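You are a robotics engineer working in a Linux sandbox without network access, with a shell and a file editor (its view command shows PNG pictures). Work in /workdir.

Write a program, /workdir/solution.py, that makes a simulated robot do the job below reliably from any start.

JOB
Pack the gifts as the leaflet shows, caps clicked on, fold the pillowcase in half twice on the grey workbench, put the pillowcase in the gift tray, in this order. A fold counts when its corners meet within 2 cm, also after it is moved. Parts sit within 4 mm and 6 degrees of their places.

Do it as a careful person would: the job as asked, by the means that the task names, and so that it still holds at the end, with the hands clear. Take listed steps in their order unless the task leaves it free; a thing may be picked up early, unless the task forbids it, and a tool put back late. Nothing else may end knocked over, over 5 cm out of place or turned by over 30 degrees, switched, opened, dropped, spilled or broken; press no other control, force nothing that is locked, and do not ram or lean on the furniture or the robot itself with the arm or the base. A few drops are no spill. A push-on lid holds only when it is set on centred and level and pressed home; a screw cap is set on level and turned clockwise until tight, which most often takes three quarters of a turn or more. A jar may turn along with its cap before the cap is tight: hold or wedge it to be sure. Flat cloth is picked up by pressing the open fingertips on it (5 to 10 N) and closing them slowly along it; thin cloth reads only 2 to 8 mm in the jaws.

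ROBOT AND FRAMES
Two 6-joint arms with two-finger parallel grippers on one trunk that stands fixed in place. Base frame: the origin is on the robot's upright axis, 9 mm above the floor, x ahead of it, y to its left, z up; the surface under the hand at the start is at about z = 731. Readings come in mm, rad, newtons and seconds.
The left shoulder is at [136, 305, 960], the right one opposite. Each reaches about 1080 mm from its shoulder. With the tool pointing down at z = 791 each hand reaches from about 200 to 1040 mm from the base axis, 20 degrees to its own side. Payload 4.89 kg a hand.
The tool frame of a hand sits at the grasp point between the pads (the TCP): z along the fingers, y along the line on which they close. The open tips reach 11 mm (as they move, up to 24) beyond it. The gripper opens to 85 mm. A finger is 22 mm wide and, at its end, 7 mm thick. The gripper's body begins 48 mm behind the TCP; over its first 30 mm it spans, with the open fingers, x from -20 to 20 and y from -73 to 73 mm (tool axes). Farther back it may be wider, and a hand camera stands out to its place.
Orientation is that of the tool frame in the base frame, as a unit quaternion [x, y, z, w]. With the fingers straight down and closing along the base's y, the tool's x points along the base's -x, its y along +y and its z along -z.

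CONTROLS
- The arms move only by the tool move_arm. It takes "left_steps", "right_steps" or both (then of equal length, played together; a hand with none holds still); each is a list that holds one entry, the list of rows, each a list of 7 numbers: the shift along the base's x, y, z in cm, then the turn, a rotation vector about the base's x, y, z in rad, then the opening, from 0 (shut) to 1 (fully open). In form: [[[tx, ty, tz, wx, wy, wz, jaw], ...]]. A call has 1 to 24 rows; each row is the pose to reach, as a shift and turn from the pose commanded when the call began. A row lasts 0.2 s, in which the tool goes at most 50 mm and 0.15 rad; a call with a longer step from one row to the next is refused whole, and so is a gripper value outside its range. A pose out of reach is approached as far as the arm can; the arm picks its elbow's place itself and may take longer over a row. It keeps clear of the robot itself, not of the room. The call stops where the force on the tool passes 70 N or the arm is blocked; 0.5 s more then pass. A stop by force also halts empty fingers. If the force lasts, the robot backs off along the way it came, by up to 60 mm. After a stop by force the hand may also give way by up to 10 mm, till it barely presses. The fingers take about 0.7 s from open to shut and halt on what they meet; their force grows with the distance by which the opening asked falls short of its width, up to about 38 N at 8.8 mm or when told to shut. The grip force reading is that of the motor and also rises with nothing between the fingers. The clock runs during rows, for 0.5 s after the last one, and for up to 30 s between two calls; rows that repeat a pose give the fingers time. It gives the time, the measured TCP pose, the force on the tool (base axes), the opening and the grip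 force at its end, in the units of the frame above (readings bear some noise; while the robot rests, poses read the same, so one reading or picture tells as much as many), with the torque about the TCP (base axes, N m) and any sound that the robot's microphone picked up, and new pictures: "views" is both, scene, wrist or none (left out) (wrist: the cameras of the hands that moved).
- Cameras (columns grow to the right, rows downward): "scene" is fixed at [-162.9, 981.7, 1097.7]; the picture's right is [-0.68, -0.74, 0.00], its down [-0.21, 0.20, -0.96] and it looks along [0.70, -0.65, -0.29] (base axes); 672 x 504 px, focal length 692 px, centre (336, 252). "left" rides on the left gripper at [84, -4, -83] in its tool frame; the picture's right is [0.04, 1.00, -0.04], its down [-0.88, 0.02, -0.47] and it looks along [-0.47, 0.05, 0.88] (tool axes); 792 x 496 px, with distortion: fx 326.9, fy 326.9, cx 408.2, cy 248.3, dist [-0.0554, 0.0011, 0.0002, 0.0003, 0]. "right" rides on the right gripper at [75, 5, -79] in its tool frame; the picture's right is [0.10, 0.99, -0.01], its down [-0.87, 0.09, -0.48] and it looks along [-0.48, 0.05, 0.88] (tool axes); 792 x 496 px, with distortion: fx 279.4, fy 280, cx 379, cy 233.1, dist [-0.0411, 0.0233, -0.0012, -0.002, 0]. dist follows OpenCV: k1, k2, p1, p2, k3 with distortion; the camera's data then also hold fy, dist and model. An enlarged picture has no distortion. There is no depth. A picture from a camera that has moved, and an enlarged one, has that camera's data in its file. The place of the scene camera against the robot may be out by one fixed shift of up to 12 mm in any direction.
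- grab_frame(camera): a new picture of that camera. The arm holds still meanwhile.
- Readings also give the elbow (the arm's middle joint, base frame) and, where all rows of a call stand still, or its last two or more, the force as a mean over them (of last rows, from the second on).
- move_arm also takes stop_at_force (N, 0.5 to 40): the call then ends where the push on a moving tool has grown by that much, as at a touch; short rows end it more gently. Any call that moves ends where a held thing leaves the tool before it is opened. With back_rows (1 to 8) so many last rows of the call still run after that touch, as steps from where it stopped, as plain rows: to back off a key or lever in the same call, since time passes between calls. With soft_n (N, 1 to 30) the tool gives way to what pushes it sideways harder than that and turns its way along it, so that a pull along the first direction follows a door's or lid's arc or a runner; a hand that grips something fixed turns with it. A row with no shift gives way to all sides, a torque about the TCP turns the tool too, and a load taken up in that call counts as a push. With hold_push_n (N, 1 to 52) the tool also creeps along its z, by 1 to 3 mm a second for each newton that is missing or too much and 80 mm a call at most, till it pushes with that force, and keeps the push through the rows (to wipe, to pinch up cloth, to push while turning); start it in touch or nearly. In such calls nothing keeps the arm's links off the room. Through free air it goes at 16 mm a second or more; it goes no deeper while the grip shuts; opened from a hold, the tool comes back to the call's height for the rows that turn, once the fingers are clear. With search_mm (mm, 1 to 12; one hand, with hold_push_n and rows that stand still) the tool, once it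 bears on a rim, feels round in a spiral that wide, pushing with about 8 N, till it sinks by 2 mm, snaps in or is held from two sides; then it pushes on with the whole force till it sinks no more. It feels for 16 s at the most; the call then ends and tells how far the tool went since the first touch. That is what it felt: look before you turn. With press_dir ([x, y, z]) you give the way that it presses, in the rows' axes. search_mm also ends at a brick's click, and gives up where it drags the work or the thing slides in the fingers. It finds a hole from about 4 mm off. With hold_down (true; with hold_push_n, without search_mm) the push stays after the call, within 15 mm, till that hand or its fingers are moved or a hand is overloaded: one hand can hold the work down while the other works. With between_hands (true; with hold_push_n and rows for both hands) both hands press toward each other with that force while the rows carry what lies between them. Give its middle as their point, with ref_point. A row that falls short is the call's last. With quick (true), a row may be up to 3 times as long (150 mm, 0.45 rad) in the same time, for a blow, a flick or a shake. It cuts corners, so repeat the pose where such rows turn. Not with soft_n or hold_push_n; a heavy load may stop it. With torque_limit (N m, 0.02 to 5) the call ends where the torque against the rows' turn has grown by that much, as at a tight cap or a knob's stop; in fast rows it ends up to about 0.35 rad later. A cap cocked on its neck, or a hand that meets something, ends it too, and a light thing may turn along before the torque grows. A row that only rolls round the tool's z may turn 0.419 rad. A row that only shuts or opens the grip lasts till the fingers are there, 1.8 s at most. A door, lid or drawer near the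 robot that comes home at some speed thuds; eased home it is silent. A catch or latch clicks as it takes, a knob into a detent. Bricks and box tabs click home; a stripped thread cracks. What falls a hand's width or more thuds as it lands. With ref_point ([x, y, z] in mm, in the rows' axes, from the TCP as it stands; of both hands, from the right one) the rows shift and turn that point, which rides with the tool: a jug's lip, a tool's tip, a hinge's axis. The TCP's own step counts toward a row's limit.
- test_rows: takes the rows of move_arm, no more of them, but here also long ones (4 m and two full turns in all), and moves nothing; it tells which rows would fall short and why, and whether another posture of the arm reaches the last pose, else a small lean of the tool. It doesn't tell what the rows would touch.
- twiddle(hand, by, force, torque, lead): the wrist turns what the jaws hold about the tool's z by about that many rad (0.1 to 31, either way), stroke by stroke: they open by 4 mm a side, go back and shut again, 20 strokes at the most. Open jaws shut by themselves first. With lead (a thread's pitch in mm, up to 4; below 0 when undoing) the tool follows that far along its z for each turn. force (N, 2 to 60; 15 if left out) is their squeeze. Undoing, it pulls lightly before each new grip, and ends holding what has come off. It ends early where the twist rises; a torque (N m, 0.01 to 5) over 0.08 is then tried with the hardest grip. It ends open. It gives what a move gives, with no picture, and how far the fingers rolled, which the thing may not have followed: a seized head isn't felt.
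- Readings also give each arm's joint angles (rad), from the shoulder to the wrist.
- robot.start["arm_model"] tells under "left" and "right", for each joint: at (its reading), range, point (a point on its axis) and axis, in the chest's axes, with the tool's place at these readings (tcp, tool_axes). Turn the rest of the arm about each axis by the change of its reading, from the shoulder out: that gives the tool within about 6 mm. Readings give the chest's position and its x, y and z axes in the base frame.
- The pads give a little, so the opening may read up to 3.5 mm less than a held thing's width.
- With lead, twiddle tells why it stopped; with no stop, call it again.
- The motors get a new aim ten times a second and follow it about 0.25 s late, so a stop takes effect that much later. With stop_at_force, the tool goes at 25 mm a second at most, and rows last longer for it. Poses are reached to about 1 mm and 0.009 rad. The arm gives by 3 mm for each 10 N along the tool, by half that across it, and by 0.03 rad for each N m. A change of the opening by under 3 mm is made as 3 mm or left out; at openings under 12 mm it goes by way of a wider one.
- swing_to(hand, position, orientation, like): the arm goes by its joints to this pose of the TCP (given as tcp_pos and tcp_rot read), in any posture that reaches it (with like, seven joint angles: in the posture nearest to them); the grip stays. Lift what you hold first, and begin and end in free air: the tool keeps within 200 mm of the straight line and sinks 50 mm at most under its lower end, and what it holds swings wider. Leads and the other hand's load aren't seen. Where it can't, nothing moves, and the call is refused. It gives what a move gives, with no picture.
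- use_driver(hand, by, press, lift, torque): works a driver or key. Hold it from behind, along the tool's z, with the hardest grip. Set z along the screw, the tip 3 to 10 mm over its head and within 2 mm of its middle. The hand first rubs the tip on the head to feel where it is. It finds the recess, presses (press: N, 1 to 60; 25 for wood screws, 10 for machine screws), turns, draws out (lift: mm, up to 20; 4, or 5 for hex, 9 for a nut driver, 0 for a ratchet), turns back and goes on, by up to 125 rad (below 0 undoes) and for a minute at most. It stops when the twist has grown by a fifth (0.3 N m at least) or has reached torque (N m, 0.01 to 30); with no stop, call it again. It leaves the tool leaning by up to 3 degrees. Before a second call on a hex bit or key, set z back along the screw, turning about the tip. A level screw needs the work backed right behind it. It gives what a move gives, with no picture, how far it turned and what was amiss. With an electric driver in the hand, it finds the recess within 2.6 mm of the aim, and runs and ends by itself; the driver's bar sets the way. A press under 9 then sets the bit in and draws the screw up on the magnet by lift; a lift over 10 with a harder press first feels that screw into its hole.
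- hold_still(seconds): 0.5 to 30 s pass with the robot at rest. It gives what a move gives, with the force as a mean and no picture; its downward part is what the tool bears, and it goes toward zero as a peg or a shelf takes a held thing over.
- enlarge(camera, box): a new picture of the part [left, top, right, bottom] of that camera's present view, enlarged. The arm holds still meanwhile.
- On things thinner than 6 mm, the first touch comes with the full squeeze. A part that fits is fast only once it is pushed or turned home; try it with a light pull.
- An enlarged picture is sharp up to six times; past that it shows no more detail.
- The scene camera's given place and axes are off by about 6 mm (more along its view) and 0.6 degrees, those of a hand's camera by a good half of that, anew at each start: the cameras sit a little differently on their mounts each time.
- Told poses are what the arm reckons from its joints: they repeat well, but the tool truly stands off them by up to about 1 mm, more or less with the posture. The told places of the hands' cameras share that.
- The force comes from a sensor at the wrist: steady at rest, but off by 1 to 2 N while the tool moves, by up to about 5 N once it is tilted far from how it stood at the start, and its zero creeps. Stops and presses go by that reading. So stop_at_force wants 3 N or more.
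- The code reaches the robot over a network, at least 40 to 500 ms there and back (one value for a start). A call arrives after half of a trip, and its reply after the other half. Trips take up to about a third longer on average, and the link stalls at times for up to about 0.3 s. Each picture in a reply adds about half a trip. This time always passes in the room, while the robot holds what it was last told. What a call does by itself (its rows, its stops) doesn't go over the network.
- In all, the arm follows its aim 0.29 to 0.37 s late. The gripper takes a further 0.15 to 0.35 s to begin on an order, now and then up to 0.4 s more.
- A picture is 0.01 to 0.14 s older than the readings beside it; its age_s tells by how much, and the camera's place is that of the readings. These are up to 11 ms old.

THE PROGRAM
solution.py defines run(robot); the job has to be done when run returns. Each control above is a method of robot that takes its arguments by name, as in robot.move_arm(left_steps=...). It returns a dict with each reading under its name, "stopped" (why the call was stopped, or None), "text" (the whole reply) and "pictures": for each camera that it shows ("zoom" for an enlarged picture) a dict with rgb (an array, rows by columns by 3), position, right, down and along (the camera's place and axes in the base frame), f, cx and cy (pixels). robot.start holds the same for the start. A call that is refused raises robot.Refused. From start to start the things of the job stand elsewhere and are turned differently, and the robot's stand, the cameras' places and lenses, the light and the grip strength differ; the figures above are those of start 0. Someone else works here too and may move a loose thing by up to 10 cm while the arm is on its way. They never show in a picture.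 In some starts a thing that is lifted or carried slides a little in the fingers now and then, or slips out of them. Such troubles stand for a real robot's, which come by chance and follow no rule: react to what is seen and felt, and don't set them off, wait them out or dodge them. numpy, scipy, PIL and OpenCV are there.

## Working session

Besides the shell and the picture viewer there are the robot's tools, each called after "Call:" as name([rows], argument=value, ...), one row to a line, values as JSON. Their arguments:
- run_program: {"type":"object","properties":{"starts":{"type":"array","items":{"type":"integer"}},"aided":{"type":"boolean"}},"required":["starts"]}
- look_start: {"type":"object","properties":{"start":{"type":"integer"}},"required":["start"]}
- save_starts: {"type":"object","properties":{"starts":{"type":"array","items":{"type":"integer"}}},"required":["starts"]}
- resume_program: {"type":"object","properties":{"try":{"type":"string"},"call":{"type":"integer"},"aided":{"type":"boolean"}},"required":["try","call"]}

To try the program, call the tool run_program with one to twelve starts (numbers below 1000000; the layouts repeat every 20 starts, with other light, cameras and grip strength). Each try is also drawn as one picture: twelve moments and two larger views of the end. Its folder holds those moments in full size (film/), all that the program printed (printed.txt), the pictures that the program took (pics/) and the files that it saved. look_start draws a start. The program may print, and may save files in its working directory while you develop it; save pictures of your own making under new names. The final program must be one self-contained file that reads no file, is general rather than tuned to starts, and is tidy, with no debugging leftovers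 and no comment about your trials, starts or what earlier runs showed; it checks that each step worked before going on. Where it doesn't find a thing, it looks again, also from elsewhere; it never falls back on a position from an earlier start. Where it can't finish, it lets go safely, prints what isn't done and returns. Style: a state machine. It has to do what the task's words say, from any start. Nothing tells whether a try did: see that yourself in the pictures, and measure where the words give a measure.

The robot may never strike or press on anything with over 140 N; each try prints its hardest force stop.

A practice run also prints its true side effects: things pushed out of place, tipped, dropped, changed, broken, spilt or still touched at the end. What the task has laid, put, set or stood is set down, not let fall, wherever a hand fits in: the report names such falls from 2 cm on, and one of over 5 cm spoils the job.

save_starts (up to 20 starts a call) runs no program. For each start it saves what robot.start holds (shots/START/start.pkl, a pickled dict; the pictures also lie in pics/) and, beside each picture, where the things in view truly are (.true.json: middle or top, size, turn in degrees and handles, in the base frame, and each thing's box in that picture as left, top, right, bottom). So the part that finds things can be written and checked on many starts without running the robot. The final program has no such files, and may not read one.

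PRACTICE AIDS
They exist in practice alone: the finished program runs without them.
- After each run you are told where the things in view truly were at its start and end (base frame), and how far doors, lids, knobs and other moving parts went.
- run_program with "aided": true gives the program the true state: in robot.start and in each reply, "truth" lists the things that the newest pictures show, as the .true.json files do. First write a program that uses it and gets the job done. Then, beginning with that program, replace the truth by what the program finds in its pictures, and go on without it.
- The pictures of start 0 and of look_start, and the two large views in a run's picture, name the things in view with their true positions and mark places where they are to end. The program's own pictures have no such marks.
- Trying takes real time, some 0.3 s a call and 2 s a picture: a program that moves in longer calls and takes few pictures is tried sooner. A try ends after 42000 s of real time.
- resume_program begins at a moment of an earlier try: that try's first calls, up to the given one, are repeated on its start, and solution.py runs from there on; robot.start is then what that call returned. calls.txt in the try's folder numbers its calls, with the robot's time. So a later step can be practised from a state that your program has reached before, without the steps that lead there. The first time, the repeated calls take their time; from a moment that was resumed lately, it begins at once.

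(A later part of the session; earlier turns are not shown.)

```bash
cd /workdir && cat src/b_view.py
```

```text
# ---------------------------------------------------------------- pictures

PLAIN_FOCAL = 400.0             # a picture with a longer focal length (in pixels) is an enlarged one


class Chart:
    """A level grid of points: its columns run along `angle`, its rows to the left of that."""

    def __init__(self, centre, angle, size, cell):
        self.centre, self.angle, self.size, self.cell = np.array(centre, float), angle, size, cell
        self.axes = np.array([heading(angle), heading(angle + np.pi / 2)])
        self.shape = (int(size[1] / cell), int(size[0] / cell))
        self.middle = (np.array(self.shape[::-1]) - 1) / 2

    def raised(self, by):
        return Chart(self.centre + UP * by, self.angle, self.size, self.cell)

    def place(self, cells):
        return self.centre + (np.asarray(cells) - self.middle) * self.cell @ self.axes

    def cells(self, points):
        return (np.asarray(points) - self.centre) @ self.axes.T / self.cell + self.middle

    def points(self):
        return self.place(np.stack(np.meshgrid(np.arange(self.shape[1]), np.arange(self.shape[0])), -1))


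def gripper_boxes(opening):
    """Boxes round the fingers and the gripper's body, as corners in the tool frame."""
    inner, tip = opening / 2, tip_reach(opening)
    boxes = [list(itertools.product((-38, 38), (-45, 45), (-100, -72)))]
    for side in (-1, 1):
        boxes.append(list(itertools.product((-14, 14), (side * (inner - 3), side * (inner + 12)), (tip - 42, tip + 3))))
        boxes.append(list(itertools.product((-17, 17), (side * (inner - 1), side * (inner + 30)), (tip - 38,)))
                     + list(itertools.product((-22, 22), (side * 5, side * (inner + 36)), (-78,))))
    return np.array(boxes, float)


class Camera:
    """What is learnt about a hand's camera: the error (turn, shift) of its told place, and its colour cast."""

    def __init__(self):
        self.mount = np.zeros(6)
        self.cast = np.zeros(3, np.float32)


class View:
    """A picture of a hand's camera."""

    def __init__(self, picture, hand_pose, camera):
        self.rgb = np.ascontiguousarray(picture["rgb"])
        self.smooth = cv2.GaussianBlur(self.rgb.astype(np.float32), (0, 0), 0.8)
        self.picture, self.hand_pose, self.camera = picture, hand_pose, camera
        self.last_layer = (None, None)
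        self.told_axes = Rotation.from_matrix([picture["right"], picture["down"], picture["along"]]).as_matrix()
        self.told_position = np.array(picture["position"], float)
        self.focal = np.array([picture["f"], picture.get("fy") or picture["f"]])
        self.centre = np.array([picture["cx"], picture["cy"]])
        self.distortion = np.zeros(5) if picture.get("dist") is None else np.array(picture["dist"], float)
        self.free = np.full(self.rgb.shape[:2], 255, np.uint8)
        for box in gripper_boxes(hand_pose.jaw):
            self.cover(self.free, hand_pose.pos + hand_pose.rot.apply(box))

    @property
    def axes(self):
        return cv2.Rodrigues(self.camera.mount[:3])[0] @ self.told_axes

    @property
    def position(self):
        return self.told_position + self.camera.mount[3:] @ self.told_axes

    @cached_property
    def reduced(self):
        share = PLAIN_FOCAL / self.focal[0]
        (f, fy), (cx, cy) = self.focal * share, (self.centre + 0.5) * share - 0.5
        rgb = cv2.resize(self.rgb, None, fx=share, fy=share, interpolation=cv2.INTER_AREA)
        return View({**self.picture, "rgb": rgb, "f": f, "fy": fy, "cx": cx, "cy": cy}, self.hand_pose, self.camera)

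    @property
    def coarse(self):
        """The same view with no more detail than a plain picture has."""
        return self.reduced if self.focal[0] > PLAIN_FOCAL else self

    def layer(self, colour):
        """A colour measure of the logarithms of red, green and blue, balanced so that the workbench is grey."""
        if self.last_layer[0] is not colour:
            self.last_layer = colour, colour(*cv2.split(np.log(self.smooth + 12) - self.camera.cast))
        return self.last_layer[1]

    @cached_property
    def edge_field(self):
        """For each pixel the doubled angle of its edge's normal, as a vector that is long where the edge is clear."""
        x, y = (cv2.Sobel(self.smooth, cv2.CV_32F, k, 1 - k, scale=1 / 8) for k in (1, 0))
        xx, yy, xy = (x * x).sum(-1), (y * y).sum(-1), (x * y).sum(-1)
        return cv2.GaussianBlur(np.stack([xx - yy, 2 * xy], -1) / (xx + yy + 25)[..., None], (0, 0), 0.8)

    def project(self, points):
        local = (np.asarray(points) - self.position) @ self.axes.T
        flat = local[..., :2] / np.maximum(local[..., 2:], 1.0)
        x, y = flat[..., 0], flat[..., 1]
        k1, k2, p1, p2, k3 = self.distortion
        square = np.minimum(x * x + y * y, 4.0)
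        radial = 1 + square * (k1 + square * (k2 + square * k3))
        bent = np.stack([x * radial + 2 * p1 * x * y + p2 * (square + 2 * x * x),
                         y * radial + 2 * p2 * x * y + p1 * (square + 2 * y * y)], -1)
        return np.clip(bent * self.focal + self.centre, -2e4, 2e4)

    def local_rays(self, pixels):
        bent = (np.asarray(pixels, float).reshape(-1, 1, 2) - self.centre) / self.focal
        flat = cv2.undistortPointsIter(bent, np.eye(3), self.distortion, None, None, (cv2.TERM_CRITERIA_COUNT, 20, 0))
        rays = np.c_[flat[:, 0], np.ones(len(flat))]
        return rays / np.linalg.norm(rays, axis=1, keepdims=True)

    def on_level(self, pixels, height):
        """Where the rays through these pixels meet a level plane."""
        rays = self.local_rays(pixels) @ self.axes
        return self.position + rays * (height - self.position[2]) / np.minimum(rays[:, 2:], -1e-3)

    def cover(self, mask, points):
        """Blanks what the convex body with these corners hides."""
        cv2.fillConvexPoly(mask, cv2.convexHull(np.round(self.project(points)).astype(np.int32)), 0)

    def sample(self, points, layer=None):
        """The colours (or the values of another layer) at these points, and whether each is in plain view."""
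        pixels = self.project(points)
        return lookup(self.rgb if layer is None else layer, pixels), lookup(self.free, pixels) == 255


class Eyes:
    """Takes pictures with the hands' cameras."""

    def __init__(self, rig):
        self.rig = rig
        self.cameras = {hand: Camera() for hand in HANDS}
        self.first = {hand: (self.view(hand, rig.robot.start["pictures"][hand]), rig.measured(hand)) for hand in HANDS}

    def view(self, hand, picture):
        return View(picture, self.rig.measured(hand), self.cameras[hand])

    def look(self, hand):
        return self.view(hand, self.rig.robot.grab_frame(camera=hand)["pictures"][hand])

    def closeup(self, hand, point, radius):
        """An enlarged picture of what lies within `radius` of a point."""
        (view, then), now = self.first[hand], self.rig.measured(hand)
        point = then.pos + (then.rot * now.rot.inv()).apply(point - now.pos)
        size = np.array(view.free.shape[::-1]) - 1
        half = np.clip(radius * view.focal[0] / max((point - view.position) @ view.axes[2], 1.0), 40, size[1] / 2) * size / size[1]
        centre = np.clip(view.project(point), half, size - half)
        box = np.r_[centre - half, centre + half].round().astype(int).tolist()
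        return self.view(hand, self.rig.robot.enlarge(camera=hand, box=box)["pictures"]["zoom"])


def viewpoint(point, yaw, pitch, distance):
    """The pose from which a hand's camera sees a point just clear of the fingers."""
    rot = pointing_down(yaw, pitch)
    return Step(point - rot.apply(np.array([80.0, 0.0, -80.0]) + unit([-0.35, 0.0, 1.0]) * distance), rot, FULL_OPEN)


def lookup(image, pixels):
    """Bilinear samples of an image; zero outside it."""
    flat = np.asarray(pixels, np.float32).reshape(-1, 2)
    padded = np.resize(flat, (len(flat) // 1024 + 1, 1024, 2))
    values = cv2.remap(image, padded, None, cv2.INTER_LINEAR)
    return values.reshape(-1, *image.shape[2:])[:len(flat)].reshape(*pixels.shape[:-1], *image.shape[2:])


def crossing(origin_a, rays_a, origin_b, rays_b):
    """For pairs of rays: the points where they pass each other, and the angles by which they miss."""
    normal = np.cross(rays_a, rays_b)
    size = np.maximum((normal ** 2).sum(-1, keepdims=True), 1e-12)
    base = origin_b - origin_a
    far_a = (np.cross(base, rays_b) * normal).sum(-1, keepdims=True) / size
    far_b = (np.cross(base, rays_a) * normal).sum(-1, keepdims=True) / size
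    miss = (base * normal).sum(-1, keepdims=True) / np.sqrt(size) / np.maximum(np.hypot(far_a, far_b), 1.0)
    return (origin_a + rays_a * far_a + origin_b + rays_b * far_b) / 2, miss[..., 0]


def landmarks(view, chart, strips=4):
    """Rays and descriptors of distinct spots, found in the picture as laid flat on the chart, strip by strip."""
    grey_levels = cv2.cvtColor(view.rgb, cv2.COLOR_RGB2GRAY)
    length, width = chart.size[0], chart.size[1] / strips
    places, looks = [], []
    for offset in (np.arange(strips) - (strips - 1) / 2) * width:
        strip = Chart(chart.centre + chart.axes[1] * offset, chart.angle, (length, width + 30), 1.3)
        flat, seen = view.sample(strip.points(), grey_levels)
        spots, descriptors = cv2.SIFT_create(500, contrastThreshold=0.015).detectAndCompute(
            cv2.createCLAHE(2.0, (6, 3)).apply(flat), cv2.erode(seen.astype(np.uint8), np.ones((23, 23)), borderValue=0))
        places += [strip.place(spot.pt) for spot in spots]
        looks += list(descriptors) if spots else []
    return (view.local_rays(view.project(places)), np.array(looks)) if len(places) > 1 else (None, None)


def calibrate(views, cameras, chart):
    """Corrects the cameras' mounts till the rays to common landmarks meet."""
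    marks = [landmarks(view, chart) for view in views]
    pairs = []
    for (a, (rays_a, looks_a)), (b, (rays_b, looks_b)) in itertools.combinations(zip(views, marks), 2):
        if looks_a is None or looks_b is None or np.linalg.norm(a.position - b.position) < 60:
            continue
        found = np.array([(best.queryIdx, best.trainIdx) for best, second in cv2.BFMatcher().knnMatch(looks_a, looks_b, 2)
                          if best.distance < 0.75 * second.distance], int).reshape(-1, 2)
        rays_a, rays_b = rays_a[found[:, 0]], rays_b[found[:, 1]]
        points, miss = crossing(a.position, rays_a @ a.axes, b.position, rays_b @ b.axes)
        good = (abs(miss) < 0.03) & (points[:, 2] > -60) & (points[:, 2] < chart.centre[2] + 200)
        pairs.append((a, rays_a[good], b, rays_b[good]))

    def misfit(values):
        for camera, change in zip(cameras, values.reshape(-1, 6)):
            camera.mount = change * np.repeat([0.005, 3.0], 3)
        misses = [crossing(a.position, rays_a @ a.axes, b.position, rays_b @ b.axes)[1] for a, rays_a, b, rays_b in pairs]
        return np.concatenate([miss / 0.001 for miss in misses] + [values])

    values = np.zeros(6 * len(cameras))
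    for tolerance in (5.0, 1.0):
        values = least_squares(misfit, values, loss="cauchy", f_scale=tolerance, max_nfev=30).x
    misfit(values)


def balance(views, camera, chart):
    """Takes the commonest colour on the chart for the grey of the workbench."""
    colours = []
    for view in views:
        colour, seen = view.sample(chart.points(), view.smooth)
        colours.append(colour[seen & (colour.max(-1) < 235) & (colour.min(-1) > 50)])
    tints = np.log(np.concatenate(colours) + 12)
    tints -= tints[:, 1:2]
    cast = np.zeros(3)
    for width in (0.2, 0.12, 0.07, 0.05, 0.05):
        cast = np.average(tints, 0, np.exp(-((tints - cast) ** 2).sum(1) / width ** 2) + 1e-9)
    camera.cast = cast.astype(np.float32)


def edge_normals(view, points, tangents):
    """Where edge points lie in the picture, the normals there, and the pixels per mm."""
    pixels = view.project(points)
    along = view.project(points + tangents * 0.5) - pixels
    normals = along[..., ::-1] * (1, -1) / np.maximum(np.linalg.norm(along, axis=-1, keepdims=True), 1e-9)
    return pixels, normals, view.focal[0] / np.maximum((points - view.position) @ view.axes[2], 1.0)


def nearest_edges(view, points, tangents, reach, colour=None):
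    """Searches across predicted edges; gives the pixels found, their normals, pixels per mm, and their clarity (0 to 1).

    With `colour`, only edges count that have more of it to the left of their tangent.
    """
    pixels, normals, zoom = edge_normals(view, points, tangents)
    span = max(reach * np.median(zoom), 2.0)
    offsets = np.arange(-np.ceil(span) - 1.5, np.ceil(span) + 2, 0.5)
    lines = pixels[:, None] + offsets[:, None] * normals[:, None]
    beside = normals[:, None, ::-1] * (1, -1)
    values = np.mean([lookup(view.layer(colour) if colour else view.smooth, lines + beside * side) for side in (-1, 0, 1)], axis=0)
    slope = (values[:, 4:] - values[:, :-4]) / 2
    slope = np.maximum(slope * 200, 0) if colour else np.linalg.norm(slope, axis=-1)
    left, here, right = slope[:, :-2], slope[:, 1:-1], slope[:, 2:]
    offsets = offsets[3:-3]
    merit = np.sqrt(here) * ((here >= left) & (here >= right)) * np.exp(-(offsets / span) ** 2)
    best = np.arange(len(points)), merit.argmax(1)
    shift = offsets[best[1]] + 0.25 * (left - right)[best] / np.minimum((left - 2 * here + right)[best], -1e-6)
    clarity = np.clip(here[best] / 4 - 0.5, 0, 1) * (merit[best] > 0) * (lookup(view.free, lines[:, [0, -1]]).min(1) == 255)
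    return pixels + shift[:, None] * normals, normals, zoom, clarity


def fit_edges(views, outline, values, reaches, spread=np.inf, visible=None, colour=None, slack=1.2):
    """Fits a model to the edges in the pictures; gives its values and the share of its outline that lies on an edge.

    outline(values, eye) gives points and tangents, visible(values, eye, points) which of them can be seen;
    `spread` tells how far each value is expected to lie from its first guess.
    """
    guess = values = np.array(values, float)
    for reach in (*reaches, None):
        found = []
        for view in views:
            points, tangents = outline(values, view.position)
            used = view.sample(points)[1] & (visible(values, view.position, points) if visible else True)
            if used.any():
                found.append((view, used, *nearest_edges(view, points[used], tangents[used], reach or reaches[-1], colour)))
        if not found:
            return values, 0.0

        def gaps(trial):
            return np.concatenate([((view.project(outline(trial, view.position)[0][used]) - pixels) * normals).sum(-1) / zoom
                                   for view, used, pixels, normals, zoom, _ in found])

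        clarity = np.concatenate([item[-1] for item in found])
        gap = gaps(values)
        if reach is None:
            return values, float(np.sum(clarity * np.exp(-(gap / slack) ** 2)) / max(len(gap), 25 * min(len(views), 3)))
        slopes = np.stack([(gaps(values + 1e-3 * change) - gap) / 1e-3 for change in np.eye(len(values))], 1)
        stiffness = np.diag(np.ones(len(values)) / np.square(spread) + 1e-6)
        step = np.zeros(len(values))
        for tolerance in reach * np.array([1, 0.5, 0.3, 0.25]):
            weighted = slopes.T * clarity / (1 + ((gap + slopes @ step) / tolerance) ** 2)
            step = np.linalg.solve(weighted @ slopes + stiffness, stiffness @ (guess - values) - weighted @ gap)
        values = values + step
```

```bash
cd /workdir && cat src/c_sheet.py src/e_cloth.py dev/t2.py
```

```text
# ---------------------------------------------------------------- finding the pillowcase

CLOTH_LENGTH, CLOTH_WIDTH = 403.0, 302.0


def pink(r, g, b):
    """Strong light bleaches the cloth, so less of its tint is asked for where the picture is bright."""
    least = 0.1 - 0.085 * ramp(r, np.log(215), np.log(255))
    return ramp(np.minimum(r - g, 1.5 * (b - g) + 0.25) / least, 0.6, 1.4)


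def rosy(r, g, b):
    return r - 0.7 * g


class Sheet(namedtuple("Sheet", "corners folds")):
    """The pillowcase's outline on the level that it lies on, anticlockwise; the latest crease joins the first two corners."""

    SIZES = ((CLOTH_LENGTH, CLOTH_WIDTH), (CLOTH_LENGTH / 2 - 3, CLOTH_WIDTH + 3), (CLOTH_WIDTH / 2 + 3, CLOTH_LENGTH / 2))
    HEIGHTS = ((1, 1, 1, 1), (9, 2, 2, 2), (13, 5, 3, 3))

    @classmethod
    def ideal(cls, centre, angle, folds):
        """A true rectangle whose latest crease lies towards `angle`."""
        halves = np.array([heading(angle), heading(angle + np.pi / 2)]) * np.c_[list(cls.SIZES[folds])] / 2
        return cls(centre + np.array([(1, -1), (1, 1), (-1, 1), (-1, -1)]) @ halves, folds)

    @property
    def centre(self):
        return self.corners.mean(0)

    @property
    def angle(self):
        return bearing(self.middle(0) - self.middle(2))

    def middle(self, side):
        return (self.corners[side] + self.corners[side - 3]) / 2

    @property
    def distortion(self):
        """How far the corners lie off those of a neat fold."""
        return np.linalg.norm(self.corners - Sheet.ideal(self.centre, self.angle, self.folds).corners, axis=1).max()

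    def inside(self, points):
        inward = [unit(np.cross(UP, self.corners[side - 3] - self.corners[side])) for side in range(4)]
        return np.min([(points - corner) @ normal for corner, normal in zip(self.corners, inward)], axis=0)

    def outline(self, count=24):
        return joined(stretch(self.corners[side] + UP * height, self.corners[side - 3] + UP * height, count)
                      for side, height in enumerate(self.HEIGHTS[self.folds]))


def spot_sheet(views, chart, folds, turns):
    """The place on the chart that looks most like the pillowcase with so many folds, turned by one of these angles."""
    pinkness = mosaic(views, chart, pink)
    around = Chart((0, 0, 0), chart.angle, (np.hypot(*Sheet.SIZES[folds]) + 70,) * 2, chart.cell).points()
    best = (-np.inf, None)
    for angle in chart.angle + np.array(turns):
        inside = Sheet.ideal(np.zeros(3), angle, folds).inside(around)
        cloth, rim = (inside > 0) * (0.2 + (inside < 25)), (inside < 0) & (inside > -20)
        match = cv2.filter2D(pinkness, -1, cloth / cloth.sum() - rim / rim.sum(), borderType=cv2.BORDER_CONSTANT)
        if match.max() > best[0]:
            best = (match.max(), Sheet.ideal(chart.place(cv2.minMaxLoc(match)[3]), angle, folds))
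    return best[1]


def fit_sheet(views, guess, hiding=()):
    """The outline fitted to the cloth's edges, and how well they bear it out."""
    def sheet(values):
        return guess._replace(corners=guess.corners + np.c_[values[:8].reshape(4, 2) + values[8:], np.zeros(4)])

    values, support = fit_edges(views, lambda v, eye: sheet(v).outline(), np.zeros(10), (16, 12, 8, 5, 4), [3] * 8 + [20] * 2,
                                lambda v, eye, points: in_sight(eye, points, hiding), rosy, 3.0)
    return sheet(values), support


# ---------------------------------------------------------------- cloth handling

Line = namedtuple("Line", "point angle")       # where a pinch lies, and the direction in which its jaws close
Drape = namedtuple("Drape", "hang touch run hang_tilt tilt")


class Pinch:
    """One or two hands side by side on a pleat; `places` gives each hand's offset along the pleat and its camera's side."""

    def __init__(self, places, splay=0.0):
        self.places, self.splay = places, splay
        self.hands = list(places)

    def poses(self, point, angle, jaw=0.0, tilt=0.0):
        """The hands' poses with the shut fingertips on the line; `tilt` leans the wrists along `angle`."""
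        along = heading(angle + np.pi / 2)
        poses = {}
        for hand, (offset, camera_side) in self.places.items():
            rot = Rotation.from_rotvec(along * tilt) * pointing_down(angle - camera_side * np.pi / 2, self.splay)
            poses[hand] = Step(point + along * offset - rot.apply(UP * TIP), rot, jaw)
        return poses

    def paths(self, frames):
        poses = [self.poses(*frame) for frame in frames]
        return {hand: [pose[hand] for pose in poses] for hand in self.hands}


def hang_frames(start, end, drape):
    """Lifts a pleat till the cloth hangs free and takes it to where the laying begins."""
    top = start.point + UP * drape.hang
    begin = end.point - heading(end.angle) * drape.run + UP * drape.hang
    turn = wrap(end.angle - start.angle)
    return [(top + (begin - top) * s, start.angle + turn * s, 0.0, drape.hang_tilt * s) for s in np.linspace(0, 1, 5)]


def lay_frames(end, drape, count=16):
    """Lowers hanging cloth on a slant, so that it trails flat behind the pleat."""
    begin = end.point - heading(end.angle) * drape.run + UP * drape.touch
    low = end.point + UP * 13
    return [(begin + (low - begin) * s, end.angle, 0.0, drape.hang_tilt + (drape.tilt - drape.hang_tilt) * s)
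            for s in np.linspace(0, 1, count + 1)]


def leave_frames(end, drape, jaw, back, height):
    """Opens the jaws and draws them off the pleat."""
    loose = end.point + UP * 18
    away = heading(end.angle) * back + UP * 10
    frames = [(loose + away * s, end.angle, jaw, drape.tilt) for s in (0, 0, 0, 1 / 3, 2 / 3, 1)]
    return frames + [(loose + away + UP * 40, end.angle, jaw, drape.tilt), (end.point + UP * height, end.angle, jaw, 0.0)]


EDGE_INSET = 21.0               # from a side edge to the pinches of the first fold
OPEN_INSET, CREASE_INSET = 35.0, 32.0       # the same for the second fold
SPINE_GRIP = 80.0               # from the open edge to where one hand takes the twice folded cloth
LOOK_HEIGHT = 170.0
FoldPlan = namedtuple("FoldPlan", "pinch start end drape")


def plan_frames(plan):
    return (hang_frames(plan.start, plan.end, plan.drape)[::2] + lay_frames(plan.end, plan.drape, 2)[1:]
            + leave_frames(plan.end, plan.drape, 30, 25, LOOK_HEIGHT)[-2:])


def plan_margin(rig, plan, floor):
    """The least margin along a plan; it gives up early once that is under `floor`."""
    least = np.inf
    for frame in reversed(plan_frames(plan)):
        least = min(least, rig.margin(plan.pinch.poses(*frame)))
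        if least < floor:
            break
    return least


def second_fold_plan(middle, angle, depth):
    """Halves a strip whose open edge has this middle and direction; the crease lies `depth` to the left."""
    pinch = Pinch({"right": (-OPEN_INSET, 1), "left": (CREASE_INSET - depth, -1)})
    return FoldPlan(pinch, Line(middle, angle), Line(middle + heading(angle) * 60, angle), Drape(150, 150, 210, 0.5, 0.5))


def spine_pinch():
    return Pinch({"right": (-SPINE_GRIP, 1)})


def first_fold_plan(rig, centre, angle, length, width):
    """Chooses how far to turn and shift the cloth while it hangs, so that both arms can work on both folds."""
    ahead, left = heading(angle), heading(angle + np.pi / 2)
    depth, span = length / 2, width / 2 - EDGE_INSET
    pinch = Pinch({"left": (-span, -1), "right": (span, 1)})
    best, best_score = None, -np.inf
    for run, hang_tilt, back, turn in itertools.product((1.25, 1.1), (0.5, 0.65, 0.8), (20, 0, 35),
                                                        np.radians([66, 58, 74, 50])):
        end_angle = angle + np.pi - turn
        crease, side = heading(end_angle), heading(end_angle + np.pi / 2)
        middle = centre - ahead * back - left * 25
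        overhang = back + abs(crease @ ahead) * depth / 2 + abs(side @ ahead) * width / 2 - length / 2 - 5
        cost = max(overhang, 0) + (hang_tilt - 0.5) * 20 + (1.25 - run) * 40
        plan = FoldPlan(pinch, Line(centre, angle + np.pi), Line(middle + crease * depth / 2, end_angle),
                        Drape(depth + 4, depth + 4, depth * run, hang_tilt, 0.5))
        margin = 30.0
        for stage in (plan, second_fold_plan(middle - crease * depth / 2, end_angle + np.pi / 2, depth)):
            if margin - cost > best_score:
                margin = min(margin, plan_margin(rig, stage, best_score + cost))
        if margin - cost > best_score:
            best, best_score, best_margin = plan, margin - cost, margin
    return best, best_margin


def gather(rig, pinch, line, opening, push, rows, drag=0.0):
    """Presses the open fingertips on the cloth and closes them along it, the hands moving on by `drag`."""
    start = pinch.poses(line.point + UP * (tip_reach(opening) - TIP + 12), line.angle, opening)
    rig.play({hand: [step] for hand, step in start.items()}, stride=25)
    shares = np.arange(1, rows + 1) / rows
    rig.play({hand: [step] * 5 + [Step(step.pos + heading(line.angle) * drag * s, step.rot, opening * (1 - s)) for s in shares]
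              for hand, step in start.items()}, hold_push_n=push)
    rig.shift(pinch.hands, UP * (4 + 0.4 * push))


def drape_cloth(rig, plan):
    """Lifts the pinched cloth, lays it down where the plan ends and lets go."""
    rig.play(plan.pinch.paths(hang_frames(plan.start, plan.end, plan.drape)), stride=25)
    if min(rig.opening(hand) for hand in plan.pinch.hands) < 1:
        raise Slipped("the pillowcase is not in the fingers")
    rig.play(plan.pinch.paths(lay_frames(plan.end, plan.drape)), stride=25)
    rig.play(plan.pinch.paths(leave_frames(plan.end, plan.drape, 28, 25, LOOK_HEIGHT)))


def spread(rig, pinch, line, opening, push, drag=0.0):
    """Presses a pinched pleat down and flattens it by opening the fingertips on the cloth."""
    hand, = pinch.hands
    rig.play({hand: [rig.aim[hand]] * 6}, hold_push_n=push)
    start = rig.aim[hand]
    rig.play({hand: [Step(start.pos + UP * (tip_reach(opening * s) - TIP) + heading(line.angle) * drag * s, start.rot, opening * s)
                     for s in np.linspace(0.2, 1, 12)]})
    rig.shift(pinch.hands, UP * 40)
from pk import *
import time
imgs=[]
for k in range(10):
    d,V=loadrun(f'032_start{k}',lambda x:x['tag'] in('survey','flat','strip','folded0'))
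    T=lambda tag:[v for v in V if v.x['tag']==tag]; own=lambda v:np.array(v.x['truth']['pillowcase']['own_corners'])
    lev=T('flat')[0].x['tray'][0][2]; zt=d['truth']['grey workbench_top']['top'][2]; t0=time.time()
    g=spot_sheet(V[:8],WORKPLACE.raised(lev-740),0,np.radians(np.arange(-90,90,3))); s0,sup0=fit_sheet(V[:8],g)
    C=own(T('flat')[0]); a=bearing(C[2]+C[3]-C[0]-C[1]); A=np.array([heading(a),heading(a+np.pi/2)]).T
    s1,sup1=fit_sheet(T('flat'),s0)
    print(k,'dz%.1f'%(lev-zt),'spot',(g.centre-C.mean(0))@A,'survey',(s0.centre-C.mean(0))@A,'%.2f s%.2f'%(np.degrees(s0.angle-a),sup0),'flat',(s1.centre-C.mean(0))@A,'%.2f s%.2f d%.1f'%(np.degrees(s1.angle-a),sup1,s1.distortion),end=' | ')
    C=own(T('strip')[0]); u=unit(C[0]+C[3]-C[1]-C[2]); v=np.cross(u,UP); m=at_height(C.mean(0),lev)
    g=spot_sheet(T('strip'),Chart(m+v*100,bearing(v),(500,600),4),1,np.radians(np.arange(-30,31,3))); s2,sup2=fit_sheet(T('strip'),g)
    print('strip',(s2.middle(2)-m)@np.array([u,v]).T,'%.2f s%.2f d%.1f'%(np.degrees(wrap(s2.angle-bearing(v))),sup2,s2.distortion),np.linalg.norm(s2.corners-np.roll(s2.corners,-1,0),axis=1).round(),end=' | ')
    C=own(T('folded0')[0]); t=T('folded0')[0].x['t']; m=at_height((C[2]+C[3])/2,lev); A=np.array([heading(t),heading(t+np.pi/2)])
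    g=spot_sheet(T('folded0'),Chart(m+(70,-100)@A,t,(400,400),3),2,np.radians(np.arange(-30,31,3))); s3,sup3=fit_sheet(T('folded0'),g)
    print('f2',((s3.corners-m)@A.T).round().ravel(),'s%.2f d%.1f'%(sup3,s3.distortion),'%.1fs'%(time.time()-t0))
    if k in(0,4,6,8): imgs+=[draw(T('flat')[0],s1.outline()[0]),draw(T('strip')[0],s2.outline()[0]),draw(T('strip')[1],s2.outline()[0]),draw(T('folded0')[0],s3.outline()[0])]
sheet(imgs,4,.62)
```

```bash
cd /workdir && cat src/c_find.py
```

```text
# ---------------------------------------------------------------- finding the tray and the gifts

def ramp(values, low, high):
    return np.clip((values - low) / (high - low), 0, 1)


def blue(r, g, b):
    return ramp(np.minimum(b - g, 1.5 * (g - r)), 0.04, 0.14)


def bluish(r, g, b):
    return b - r


def purple(r, g, b):
    return ramp(np.minimum(b - 0.3 * g - 0.7 * r, 2 * (r - g)), 0.1, 0.22)


def green(r, g, b):
    return ramp(np.minimum(g - r, g - b), 0.04, 0.14)


def brown(r, g, b):
    return ramp(np.minimum(r - g - 0.15, g - b + 0.05), 0.13, 0.26)


def yellow(r, g, b):
    return ramp(np.minimum(g - b - 1.6 * (r - g), g - b + 2 * (r - g)), 0.05, 0.25)


def grey(r, g, b):
    """Where the picture is blown out, it may be grey or not."""
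    return ramp(np.hypot(r - g, b - g), 0.13, 0.07) * np.where(g > np.log(245), 0.45, 1).astype(np.float32)


def wooden(r, g, b):
    return ramp(np.minimum(g - b, 2 * (r - g) + 0.1), 0.06, 0.16)


def white(r, g, b):
    least = np.minimum(np.minimum(r, g), b)
    return ramp(least - ndimage.uniform_filter(least, 75), 0.0, 0.25) * ramp(np.hypot(r - g, b - g), 0.25, 0.12)


# A profile lists (radius, height) from the foot up, for a set of scale 1.
# `bright` tells at which height the colour shows best, for the part standing and lying.
Kind = namedtuple("Kind", "name profile colour bright")
OIL = Kind("lavender oil bottle", ((15.5, 0), (15.6, 25), (15.6, 46.5), (15.5, 53), (9.3, 59.7), (9.2, 80)), brown, (53, 12))
JAR = Kind("sleep balm jar", ((24.5, 0), (24.5, 20), (24.5, 33.7), (24.3, 36), (20.5, 36.1), (19.6, 44.8)), green, (36, 12))
MIST = Kind("pillow mist bottle", ((18.5, 0), (18.6, 27), (18.6, 57), (18.5, 72), (9.3, 82), (9.2, 90), (6.5, 90.2), (6.3, 104)),
            purple, (68, 68))
LID = Kind("balm lid", ((24.5, 0), (24.5, 15.4)), yellow, (13, 8))
CAP = Kind("white spray cap", ((12.5, 0), (12.5, 27.2)), white, (27, 14))
GIFTS, CAPS = (OIL, JAR, MIST), (LID, CAP)

TRAY_LENGTH, TRAY_WIDTH, TRAY_HEIGHT, TRAY_WALL, TRAY_FLOOR = 335.0, 223.0, 40.0, 4.4, 4.2
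INSERT_FRONT, INSERT_TOP, HOLE_ROW, HOLE_PITCH, HOLE_PLAY = 85.0, 23.0, 126.0, 71.6, 0.9
BOARD = 8.0


def mosaic(views, chart, colour):
    """The mean over the pictures of how much each point of a chart has this colour."""
    samples = [view.coarse.sample(chart.points(), view.coarse.layer(colour)) for view in views]
    return (sum(value * seen for value, seen in samples) / (sum(seen for _, seen in samples) + 0.5)).astype(np.float32)


def largest_patch(mask):
    labels, count = ndimage.label(mask)
    return labels == 1 + np.argmax(np.bincount(labels.ravel(), minlength=2)[1:])


class Bench:
    """The workbench as the pictures show it: its extent, its bare places and the wooden board on it."""

    def __init__(self, views, chart):
        self.chart = chart
        bare = largest_patch(ndimage.binary_opening(mosaic(views, chart, grey) > 0.6, iterations=2))
        self.hull = cv2.convexHull(np.argwhere(bare)[:, ::-1].astype(np.float32))
        self.room = (ndimage.distance_transform_edt(bare) * chart.cell).astype(np.float32)
        wood = ndimage.binary_opening(mosaic(views, chart.raised(BOARD), wooden) > 0.5, iterations=4)
        self.board = np.reshape([point for point in chart.raised(BOARD).points()[wood] if self.inside(point) > 0], (-1, 3))

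    def inside(self, point):
        """How far a point lies within the bench's edges."""
        return cv2.pointPolygonTest(self.hull, self.chart.cells(point).tolist(), True) * self.chart.cell

    def bare_round(self, points):
        return lookup(self.room, self.chart.cells(points))


def ring(centre, radius, first, second, count):
    """Points and tangents of a circle in the plane of two unit vectors."""
    angles = (np.arange(count)[:, None] + 0.5) * 2 * np.pi / count
    return centre + radius * (np.cos(angles) * first + np.sin(angles) * second), np.cos(angles) * second - np.sin(angles) * first


def stretch(start, end, count):
    """Points and tangents of a straight edge."""
    return start + (np.arange(count)[:, None] + 0.5) / count * (end - start), np.tile(unit(end - start), (count, 1))


def joined(edges):
    return tuple(np.concatenate(column) for column in zip(*edges))


class Tray(namedtuple("Tray", "centre angle scale")):
    """The gift tray; its centre is at the level of the workbench, and its holes lie towards `angle`."""

    def point(self, along, left, up):
        return self.centre + self.scale * (heading(self.angle) * along + heading(self.angle + np.pi / 2) * left + UP * up)

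    def corners(self, up=TRAY_HEIGHT):
        return np.array([self.point(a * TRAY_LENGTH / 2, b * TRAY_WIDTH / 2, up) for a, b in ((1, 1), (-1, 1), (-1, -1), (1, -1))])

    def outside(self, points):
        """How far points lie outside the walls, seen from above; below zero within them."""
        return np.maximum(abs((points - self.centre) @ heading(self.angle)) - self.scale * TRAY_LENGTH / 2,
                          abs((points - self.centre) @ heading(self.angle + np.pi / 2)) - self.scale * TRAY_WIDTH / 2)

    def rim(self, count=16):
        corners = self.corners()
        return joined(stretch(corners[k - 1], corners[k], count) for k in range(4))

    def outline(self):
        """The rim and the feet of the inner walls, all with the blue to their left."""
        near, side = TRAY_WALL - TRAY_LENGTH / 2, TRAY_WIDTH / 2 - TRAY_WALL
        feet = [[self.point(a, b, TRAY_FLOOR) for a, b in ((60, side), (near, side), (near, -side), (60, -side))],
                [self.point(a, b, INSERT_TOP) for a, b in ((INSERT_FRONT, -side), (-near, -side), (-near, side), (INSERT_FRONT, side))]]
        return joined([self.rim()] + [stretch(end, start, 10) for line in feet for start, end in zip(line, line[1:])])

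    def hole(self, slot, kind):
        """The mouth of a hole (slot -1, 0 or 1) that suits this gift, as a part without height."""
        radius = kind.profile[0][0] + HOLE_PLAY
        return Part(kind._replace(profile=((radius, 0), (radius, 0.01))), self.scale, self.point(HOLE_ROW, slot * HOLE_PITCH, INSERT_TOP), UP)

    def covers(self, point):
        return self.outside(point) < 0 and (point - self.centre) @ heading(self.angle) > INSERT_FRONT * self.scale

    def hides(self, eye, points):
        """Which points are sunk in the insert or lie behind a wall."""
        top, insert = self.corners()[0, 2], self.point(INSERT_FRONT, 0, INSERT_TOP - 1)
        through = points + (eye - points) * np.maximum(top - points[:, 2:], 0) / (eye[2] - points[:, 2:])
        within = self.outside(points) < 0
        sunk = within & (points[:, 2] < insert[2]) & ((points - insert) @ heading(self.angle) > 0)
        return sunk | (within != (self.outside(through) < np.where(within, -TRAY_WALL, 0)))

    def shows(self, eye, points):
        """Which points of the outline are seen from within the walls."""
        top = self.corners()[0, 2]
        through = points + (eye - points) * (top + 1 - points[:, 2:]) / (eye[2] - points[:, 2:])
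        return self.outside(through) < np.where(points[:, 2] > top - 1, 0, -TRAY_WALL - 1)


def spot_tray(views, chart):
    """The place on the chart that looks most like a blue frame of the tray's size."""
    blueness = mosaic(views, chart.raised(30), blue)
    around = Chart((0, 0, 0), chart.angle, (97 * chart.cell,) * 2, chart.cell).points()
    best = (-np.inf, None)
    for angle, scale in itertools.product(np.radians(np.arange(-90, 90, 4)), (0.92, 1.0, 1.08)):
        outside = Tray(np.zeros(3), angle, scale).outside(around)
        frame, floor = np.exp(-((outside + 3) / 12) ** 2), outside < -40
        match = cv2.filter2D(blueness, -1, frame / frame.sum() - floor / floor.sum(), borderType=cv2.BORDER_CONSTANT)
        if match.max() > best[0]:
            best = (match.max(), Tray(chart.place(cv2.minMaxLoc(match)[3]), angle, scale))
    if best[0] < 0.08:
        raise Trouble("the gift tray is not in sight")
    return best[1]


def fit_tray(views, guess, parts=(), spread=10.0):
    """The tray fitted to its edges, and how well they bear it out."""
    def blue_frame(values):         # the blue bleeds a little over the tray's edges
        return tray(values + (0, 0, -1.2, 0, 1.0))

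    def tray(values):
        return Tray(guess.centre + values[:3], guess.angle + values[3] / 150, guess.scale + values[4] / 150)

    values, support = fit_edges(views, lambda v, eye: blue_frame(v).outline(), np.zeros(5), (16, 12, 8, 5, 3, 2, 2), spread,
                                lambda v, eye, points: blue_frame(v).shows(eye, points) & in_sight(eye, points, parts), bluish)
    return tray(values), support


class Part(namedtuple("Part", "kind scale middle axis")):
    """A gift or a cap, with the middle of its axis and the direction from its foot to its top."""

    @property
    def profile(self):
        return np.array(self.kind.profile) * self.scale

    @property
    def radius(self):
        return self.kind.profile[0][0] * self.scale

    @property
    def height(self):
        return self.kind.profile[-1][1] * self.scale

    @property
    def tilt(self):
        return np.arccos(np.clip(self.axis[2], -1, 1))

    @property
    def standing(self):
        return self.tilt < np.pi / 4

    @property
    def bright(self):
        return self.at(self.kind.bright[0 if self.standing else 1] * self.scale)

    @property
    def lowest(self):
        return min(self.at(height)[2] - radius * np.sin(self.tilt) for radius, height in self.profile)

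    @property
    def highest(self):
        return max(self.at(height)[2] + radius * np.sin(self.tilt) for radius, height in self.profile)

    def at(self, height):
        return self.middle + self.axis * (height - self.height / 2)

    def resting(self, point, axis=UP):
        """The same part with its middle over this point and its lowest edge at that level."""
        part = self._replace(middle=np.array(point, float), axis=axis)
        return part._replace(middle=part.middle + UP * (point[2] - part.lowest))

    def moved(self, start, end):
        """The same part, carried along by a hand from one pose to another."""
        turn = end.rot * start.rot.inv()
        return self._replace(middle=end.pos + turn.apply(self.middle - start.pos), axis=turn.apply(self.axis))

    def across(self):
        first = unit(np.cross(self.axis, (0.6, 0.8, 0.0) if abs(self.axis[2]) > 0.7 else UP))
        return np.array([first, np.cross(self.axis, first)])

    def surface(self):
        heights = np.r_[self.profile[:, 1], np.arange(8, self.height, 12)]
        return np.concatenate([ring(self.at(height), radius, *self.across(), 14)[0]
                               for height, radius in zip(heights, np.interp(heights, *self.profile.T[::-1]))])

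    def outline(self, eye):
        toward = eye - self.middle
        toward -= self.axis * (toward @ self.axis)
        first = unit(toward)
        second = np.cross(self.axis, first)
        edges = [ring(self.at(height), radius, first, second, 8 + int(radius / self.scale)) for radius, height in self.profile]
        for (radius, low), (next_radius, high) in zip(self.profile, self.profile[1:]):
            if abs(radius - next_radius) < 1:
                facing = min(radius / np.linalg.norm(toward), 1.0)
                for side in (-1, 1):
                    out = radius * (facing * first + side * np.sqrt(1 - facing ** 2) * second)
                    edges.append(stretch(self.at(low) + out, self.at(high) + out, 1 + int((high - low) / 5)))
        return joined(edges)

    def covers(self, point):
        """Whether the part stands or lies over this point."""
        return min(level_distance(point, self.at(height)) for height in np.linspace(0, self.height, 6)) < self.radius + 4

    def hides(self, eye, points):
        rays = eye - points
        rays /= np.linalg.norm(rays, axis=1, keepdims=True)
        nearest = np.maximum(((self.middle - points) * rays).sum(1) - self.height / 2 - self.radius, 0)
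        steps = nearest[:, None] + np.linspace(1, np.sqrt(self.height + 2 * self.radius), 18) ** 2
        along = points[:, None] + steps[..., None] * rays[:, None] - self.at(0)
        heights = along @ self.axis
        radii = np.interp(heights, self.profile[:, 1], self.profile[:, 0], left=0, right=0) - 0.2
        return (np.sqrt(np.maximum((along ** 2).sum(-1) - heights ** 2, 0)) < radii).any(1)


def in_sight(eye, points, parts):
    return ~np.any([part.hides(eye, points) for part in parts], axis=0)


def fit_part(views, guess, others, reaches=(4, 3, 2, 1.5), spread=(10, 10, 10, 10, 10)):
    """A part fitted to its edges, and how well they bear it out; `spread` limits three shifts and two leans."""
    leans = guess.across() / 25

    def part(values):
        return guess._replace(middle=guess.middle + values[:3], axis=unit(guess.axis + values[3:] @ leans))

    values, support = fit_edges(views, lambda v, eye: part(v).outline(eye), np.zeros(5), reaches, np.array(spread),
                                lambda v, eye, points: in_sight(eye, points, [part(v), *others]))
    return part(values), support


def slide_part(views, guess, others, shifts):
    """Tries a part at all these shifts; gives how well the best one lies on edges, and the part there."""
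    total, count = 0.0, 20
    for view in (view.coarse for view in views):
        points, tangents = guess.outline(view.position)
        used = in_sight(view.position, points, [guess, *others]) & view.sample(points)[1]
        pixels, normals, _ = edge_normals(view, points[used], tangents[used])
        doubled = np.stack([normals[:, 0] ** 2 - normals[:, 1] ** 2, 2 * normals[:, 0] * normals[:, 1]], -1)
        moves = view.project(guess.middle + shifts) - view.project(guess.middle)
        total = total + (lookup(view.edge_field, pixels + moves[:, None]) * doubled).sum((1, 2))
        count += used.sum()
    return np.max(total) / count, guess._replace(middle=guess.middle + shifts[np.argmax(total)])


def confirm_part(views, part, others):
    """Fits a part that can only have been shifted a little along the bench."""
    _, guess = slide_part(views, part, others, Chart((0, 0, 0), 0, (20, 20), 0.8).points().reshape(-1, 3))
    return fit_part(views, guess, others, (2, 1.5, 1.5), (3, 3, 0.1, 0.1, 0.1))


def fit_held(view, guess, pose):
    """Fits a part that can only have slid and swung between the pads of a hand at this pose."""
    x, y, z = pose.rot.as_matrix().T

    def part(values):
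        return guess._replace(middle=guess.middle + x * values[0] + z * values[1],
                              axis=Rotation.from_rotvec(y * values[2] / 25).apply(guess.axis))

    fits = [fit_edges([view], lambda v, eye: part(v).outline(eye), (0, slid, 0), (3, 2, 1.5, 1.5), (1.0, 3.0, 0.5),
                      lambda v, eye, points: in_sight(eye, points, [part(v)])) for slid in (0, 4, 8)]
    values, support = max(fits, key=lambda fit: fit[1] - 0.005 * np.linalg.norm(fit[0]))
    return part(values), support


def colour_share(views, part):
    """How much of its own colour a part shows, from 0 to 1."""
    points = part.middle + 0.85 * (part.surface() - part.middle)
    samples = [view.coarse.sample(points, view.coarse.layer(part.kind.colour)) for view in views]
    shares = [np.quantile(values, 0.85) for values, seen in samples if seen.mean() > 0.7]
    return sum(shares) / (len(shares) + 0.1)


def spot_part(views, part, chart, bench, others, thorough=False):
    """Searches a chart of the workbench for a part, standing or lying; gives it and a score.

    It tries the part's outline where its colour shows, and in a thorough search everywhere.
    """
    def free(point):
        return bench.inside(point) > 0 and not any(other.covers(point) for other in others)

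    def merit(found, support):
        resting = -6 < found.lowest - chart.centre[2] < BOARD + 7
        return support * (0.6 + 0.4 * colour_share(views, found)) * resting * free(found.middle)

    nearby = np.concatenate([Chart(UP * up, 0, (26, 26), 2).points().reshape(-1, 3) for up in (0, BOARD / 2, BOARD)])
    trials = []
    for axes in ([UP], [unit(UP + heading(angle) / 4) for angle in np.arange(8) * np.pi / 4], [-UP],
                 [heading(angle) for angle in np.arange(20) * np.pi / 10]):
        raised = chart.raised(part.resting((0, 0, BOARD / 2), axes[0]).bright[2])
        colour = mosaic(views, raised, part.kind.colour)
        size = 0.6 * part.radius / raised.cell
        blobs = cv2.GaussianBlur(colour, (0, 0), size) - cv2.GaussianBlur(colour, (0, 0), 2.5 * size)
        peaks = np.argwhere((blobs == ndimage.maximum_filter(blobs, 9)) & (blobs > 0.02))
        spots = filter(free, raised.place(peaks[np.argsort(-blobs[tuple(peaks.T)]), ::-1]))
        for spot, axis in itertools.product(itertools.islice(spots, 5), axes):
            guess = part.resting(chart.centre, axis)
            trials.append(slide_part(views, guess, others, nearby + at_height(spot - guess.bright, 0)))
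        for axis in axes if thorough else ():
            trials.append(slide_part(views, part.resting(chart.centre + UP * 3, axis), [], chart.points().reshape(-1, 3) - chart.centre))
    nudges = np.array(list(itertools.product(range(-2, 3), range(-2, 3), range(-4, 5))))
    trials = sorted((trial for trial in trials if free(trial[1].middle)), key=lambda trial: -trial[0])[:10]
    guesses = [slide_part(views, guess, others, nudges)[1] for _, guess in trials]
    fits = [fit_part(views, guess, others, reaches) for guess in guesses for reaches in ((4, 3, 2, 1.5), (1.5, 1.5, 1.5))]
    return max([(fit[0], merit(*fit)) for fit in fits] + [(None, 0.0)], key=lambda fit: fit[1])


def right_way_up(views, cap):
    """Turns a cap's axis round where needed: its foot is the end that shows a sharp ring within its rim."""
    evidence = 0.0
    for view in views:
        facing = unit(view.position - cap.middle) @ cap.axis
        if abs(facing) > 0.35:
            part, _ = fit_part([view], cap, [], (1.5, 1.5), (1, 1, 1, 0.3, 0.3))
            rings = [ring(part.at(part.height * (facing > 0)), part.radius - inset, *part.across(), 36)[0]
                     for inset in np.arange(1.2, 5.5, 0.3)]
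            light = np.log(lookup(view.smooth, view.project(rings)).mean(-1) + 12)
            steps = abs(light[4:] - light[:-4])
            evidence -= facing ** 3 * (min(np.quantile(steps.max(0) - steps.min(0), 0.6), 0.25) - 0.1)
    return cap if evidence > 0 else cap._replace(axis=-cap.axis)


def read_holes(views, tray):
    """Tells which hole suits which gift, and from the holes just where the tray stands and how large it is."""
    fits = {(slot, kind): fit_part(views, tray.hole(slot, kind), [], spread=(3, 3, 3, 0.01, 0.01)) for slot in (-1, 0, 1) for kind in GIFTS}
    order = max(itertools.permutations(GIFTS), key=lambda kinds: sum(fits[pair][1] for pair in zip((-1, 0, 1), kinds)))
    holes, supports = zip(*(fits[pair] for pair in zip((-1, 0, 1), order)))
    if min(supports) < 0.45:
        raise Trouble("the holes of the tray are not in sight")
    row = holes[2].middle - holes[0].middle
    tray = Tray(np.zeros(3), bearing(row) - np.pi / 2, np.linalg.norm(row) / (2 * HOLE_PITCH))
    centre = np.mean([hole.middle for hole in holes], axis=0) - tray.point(HOLE_ROW, 0, INSERT_TOP)
    return tray._replace(centre=centre), dict(zip(order, (-1, 0, 1)))
```

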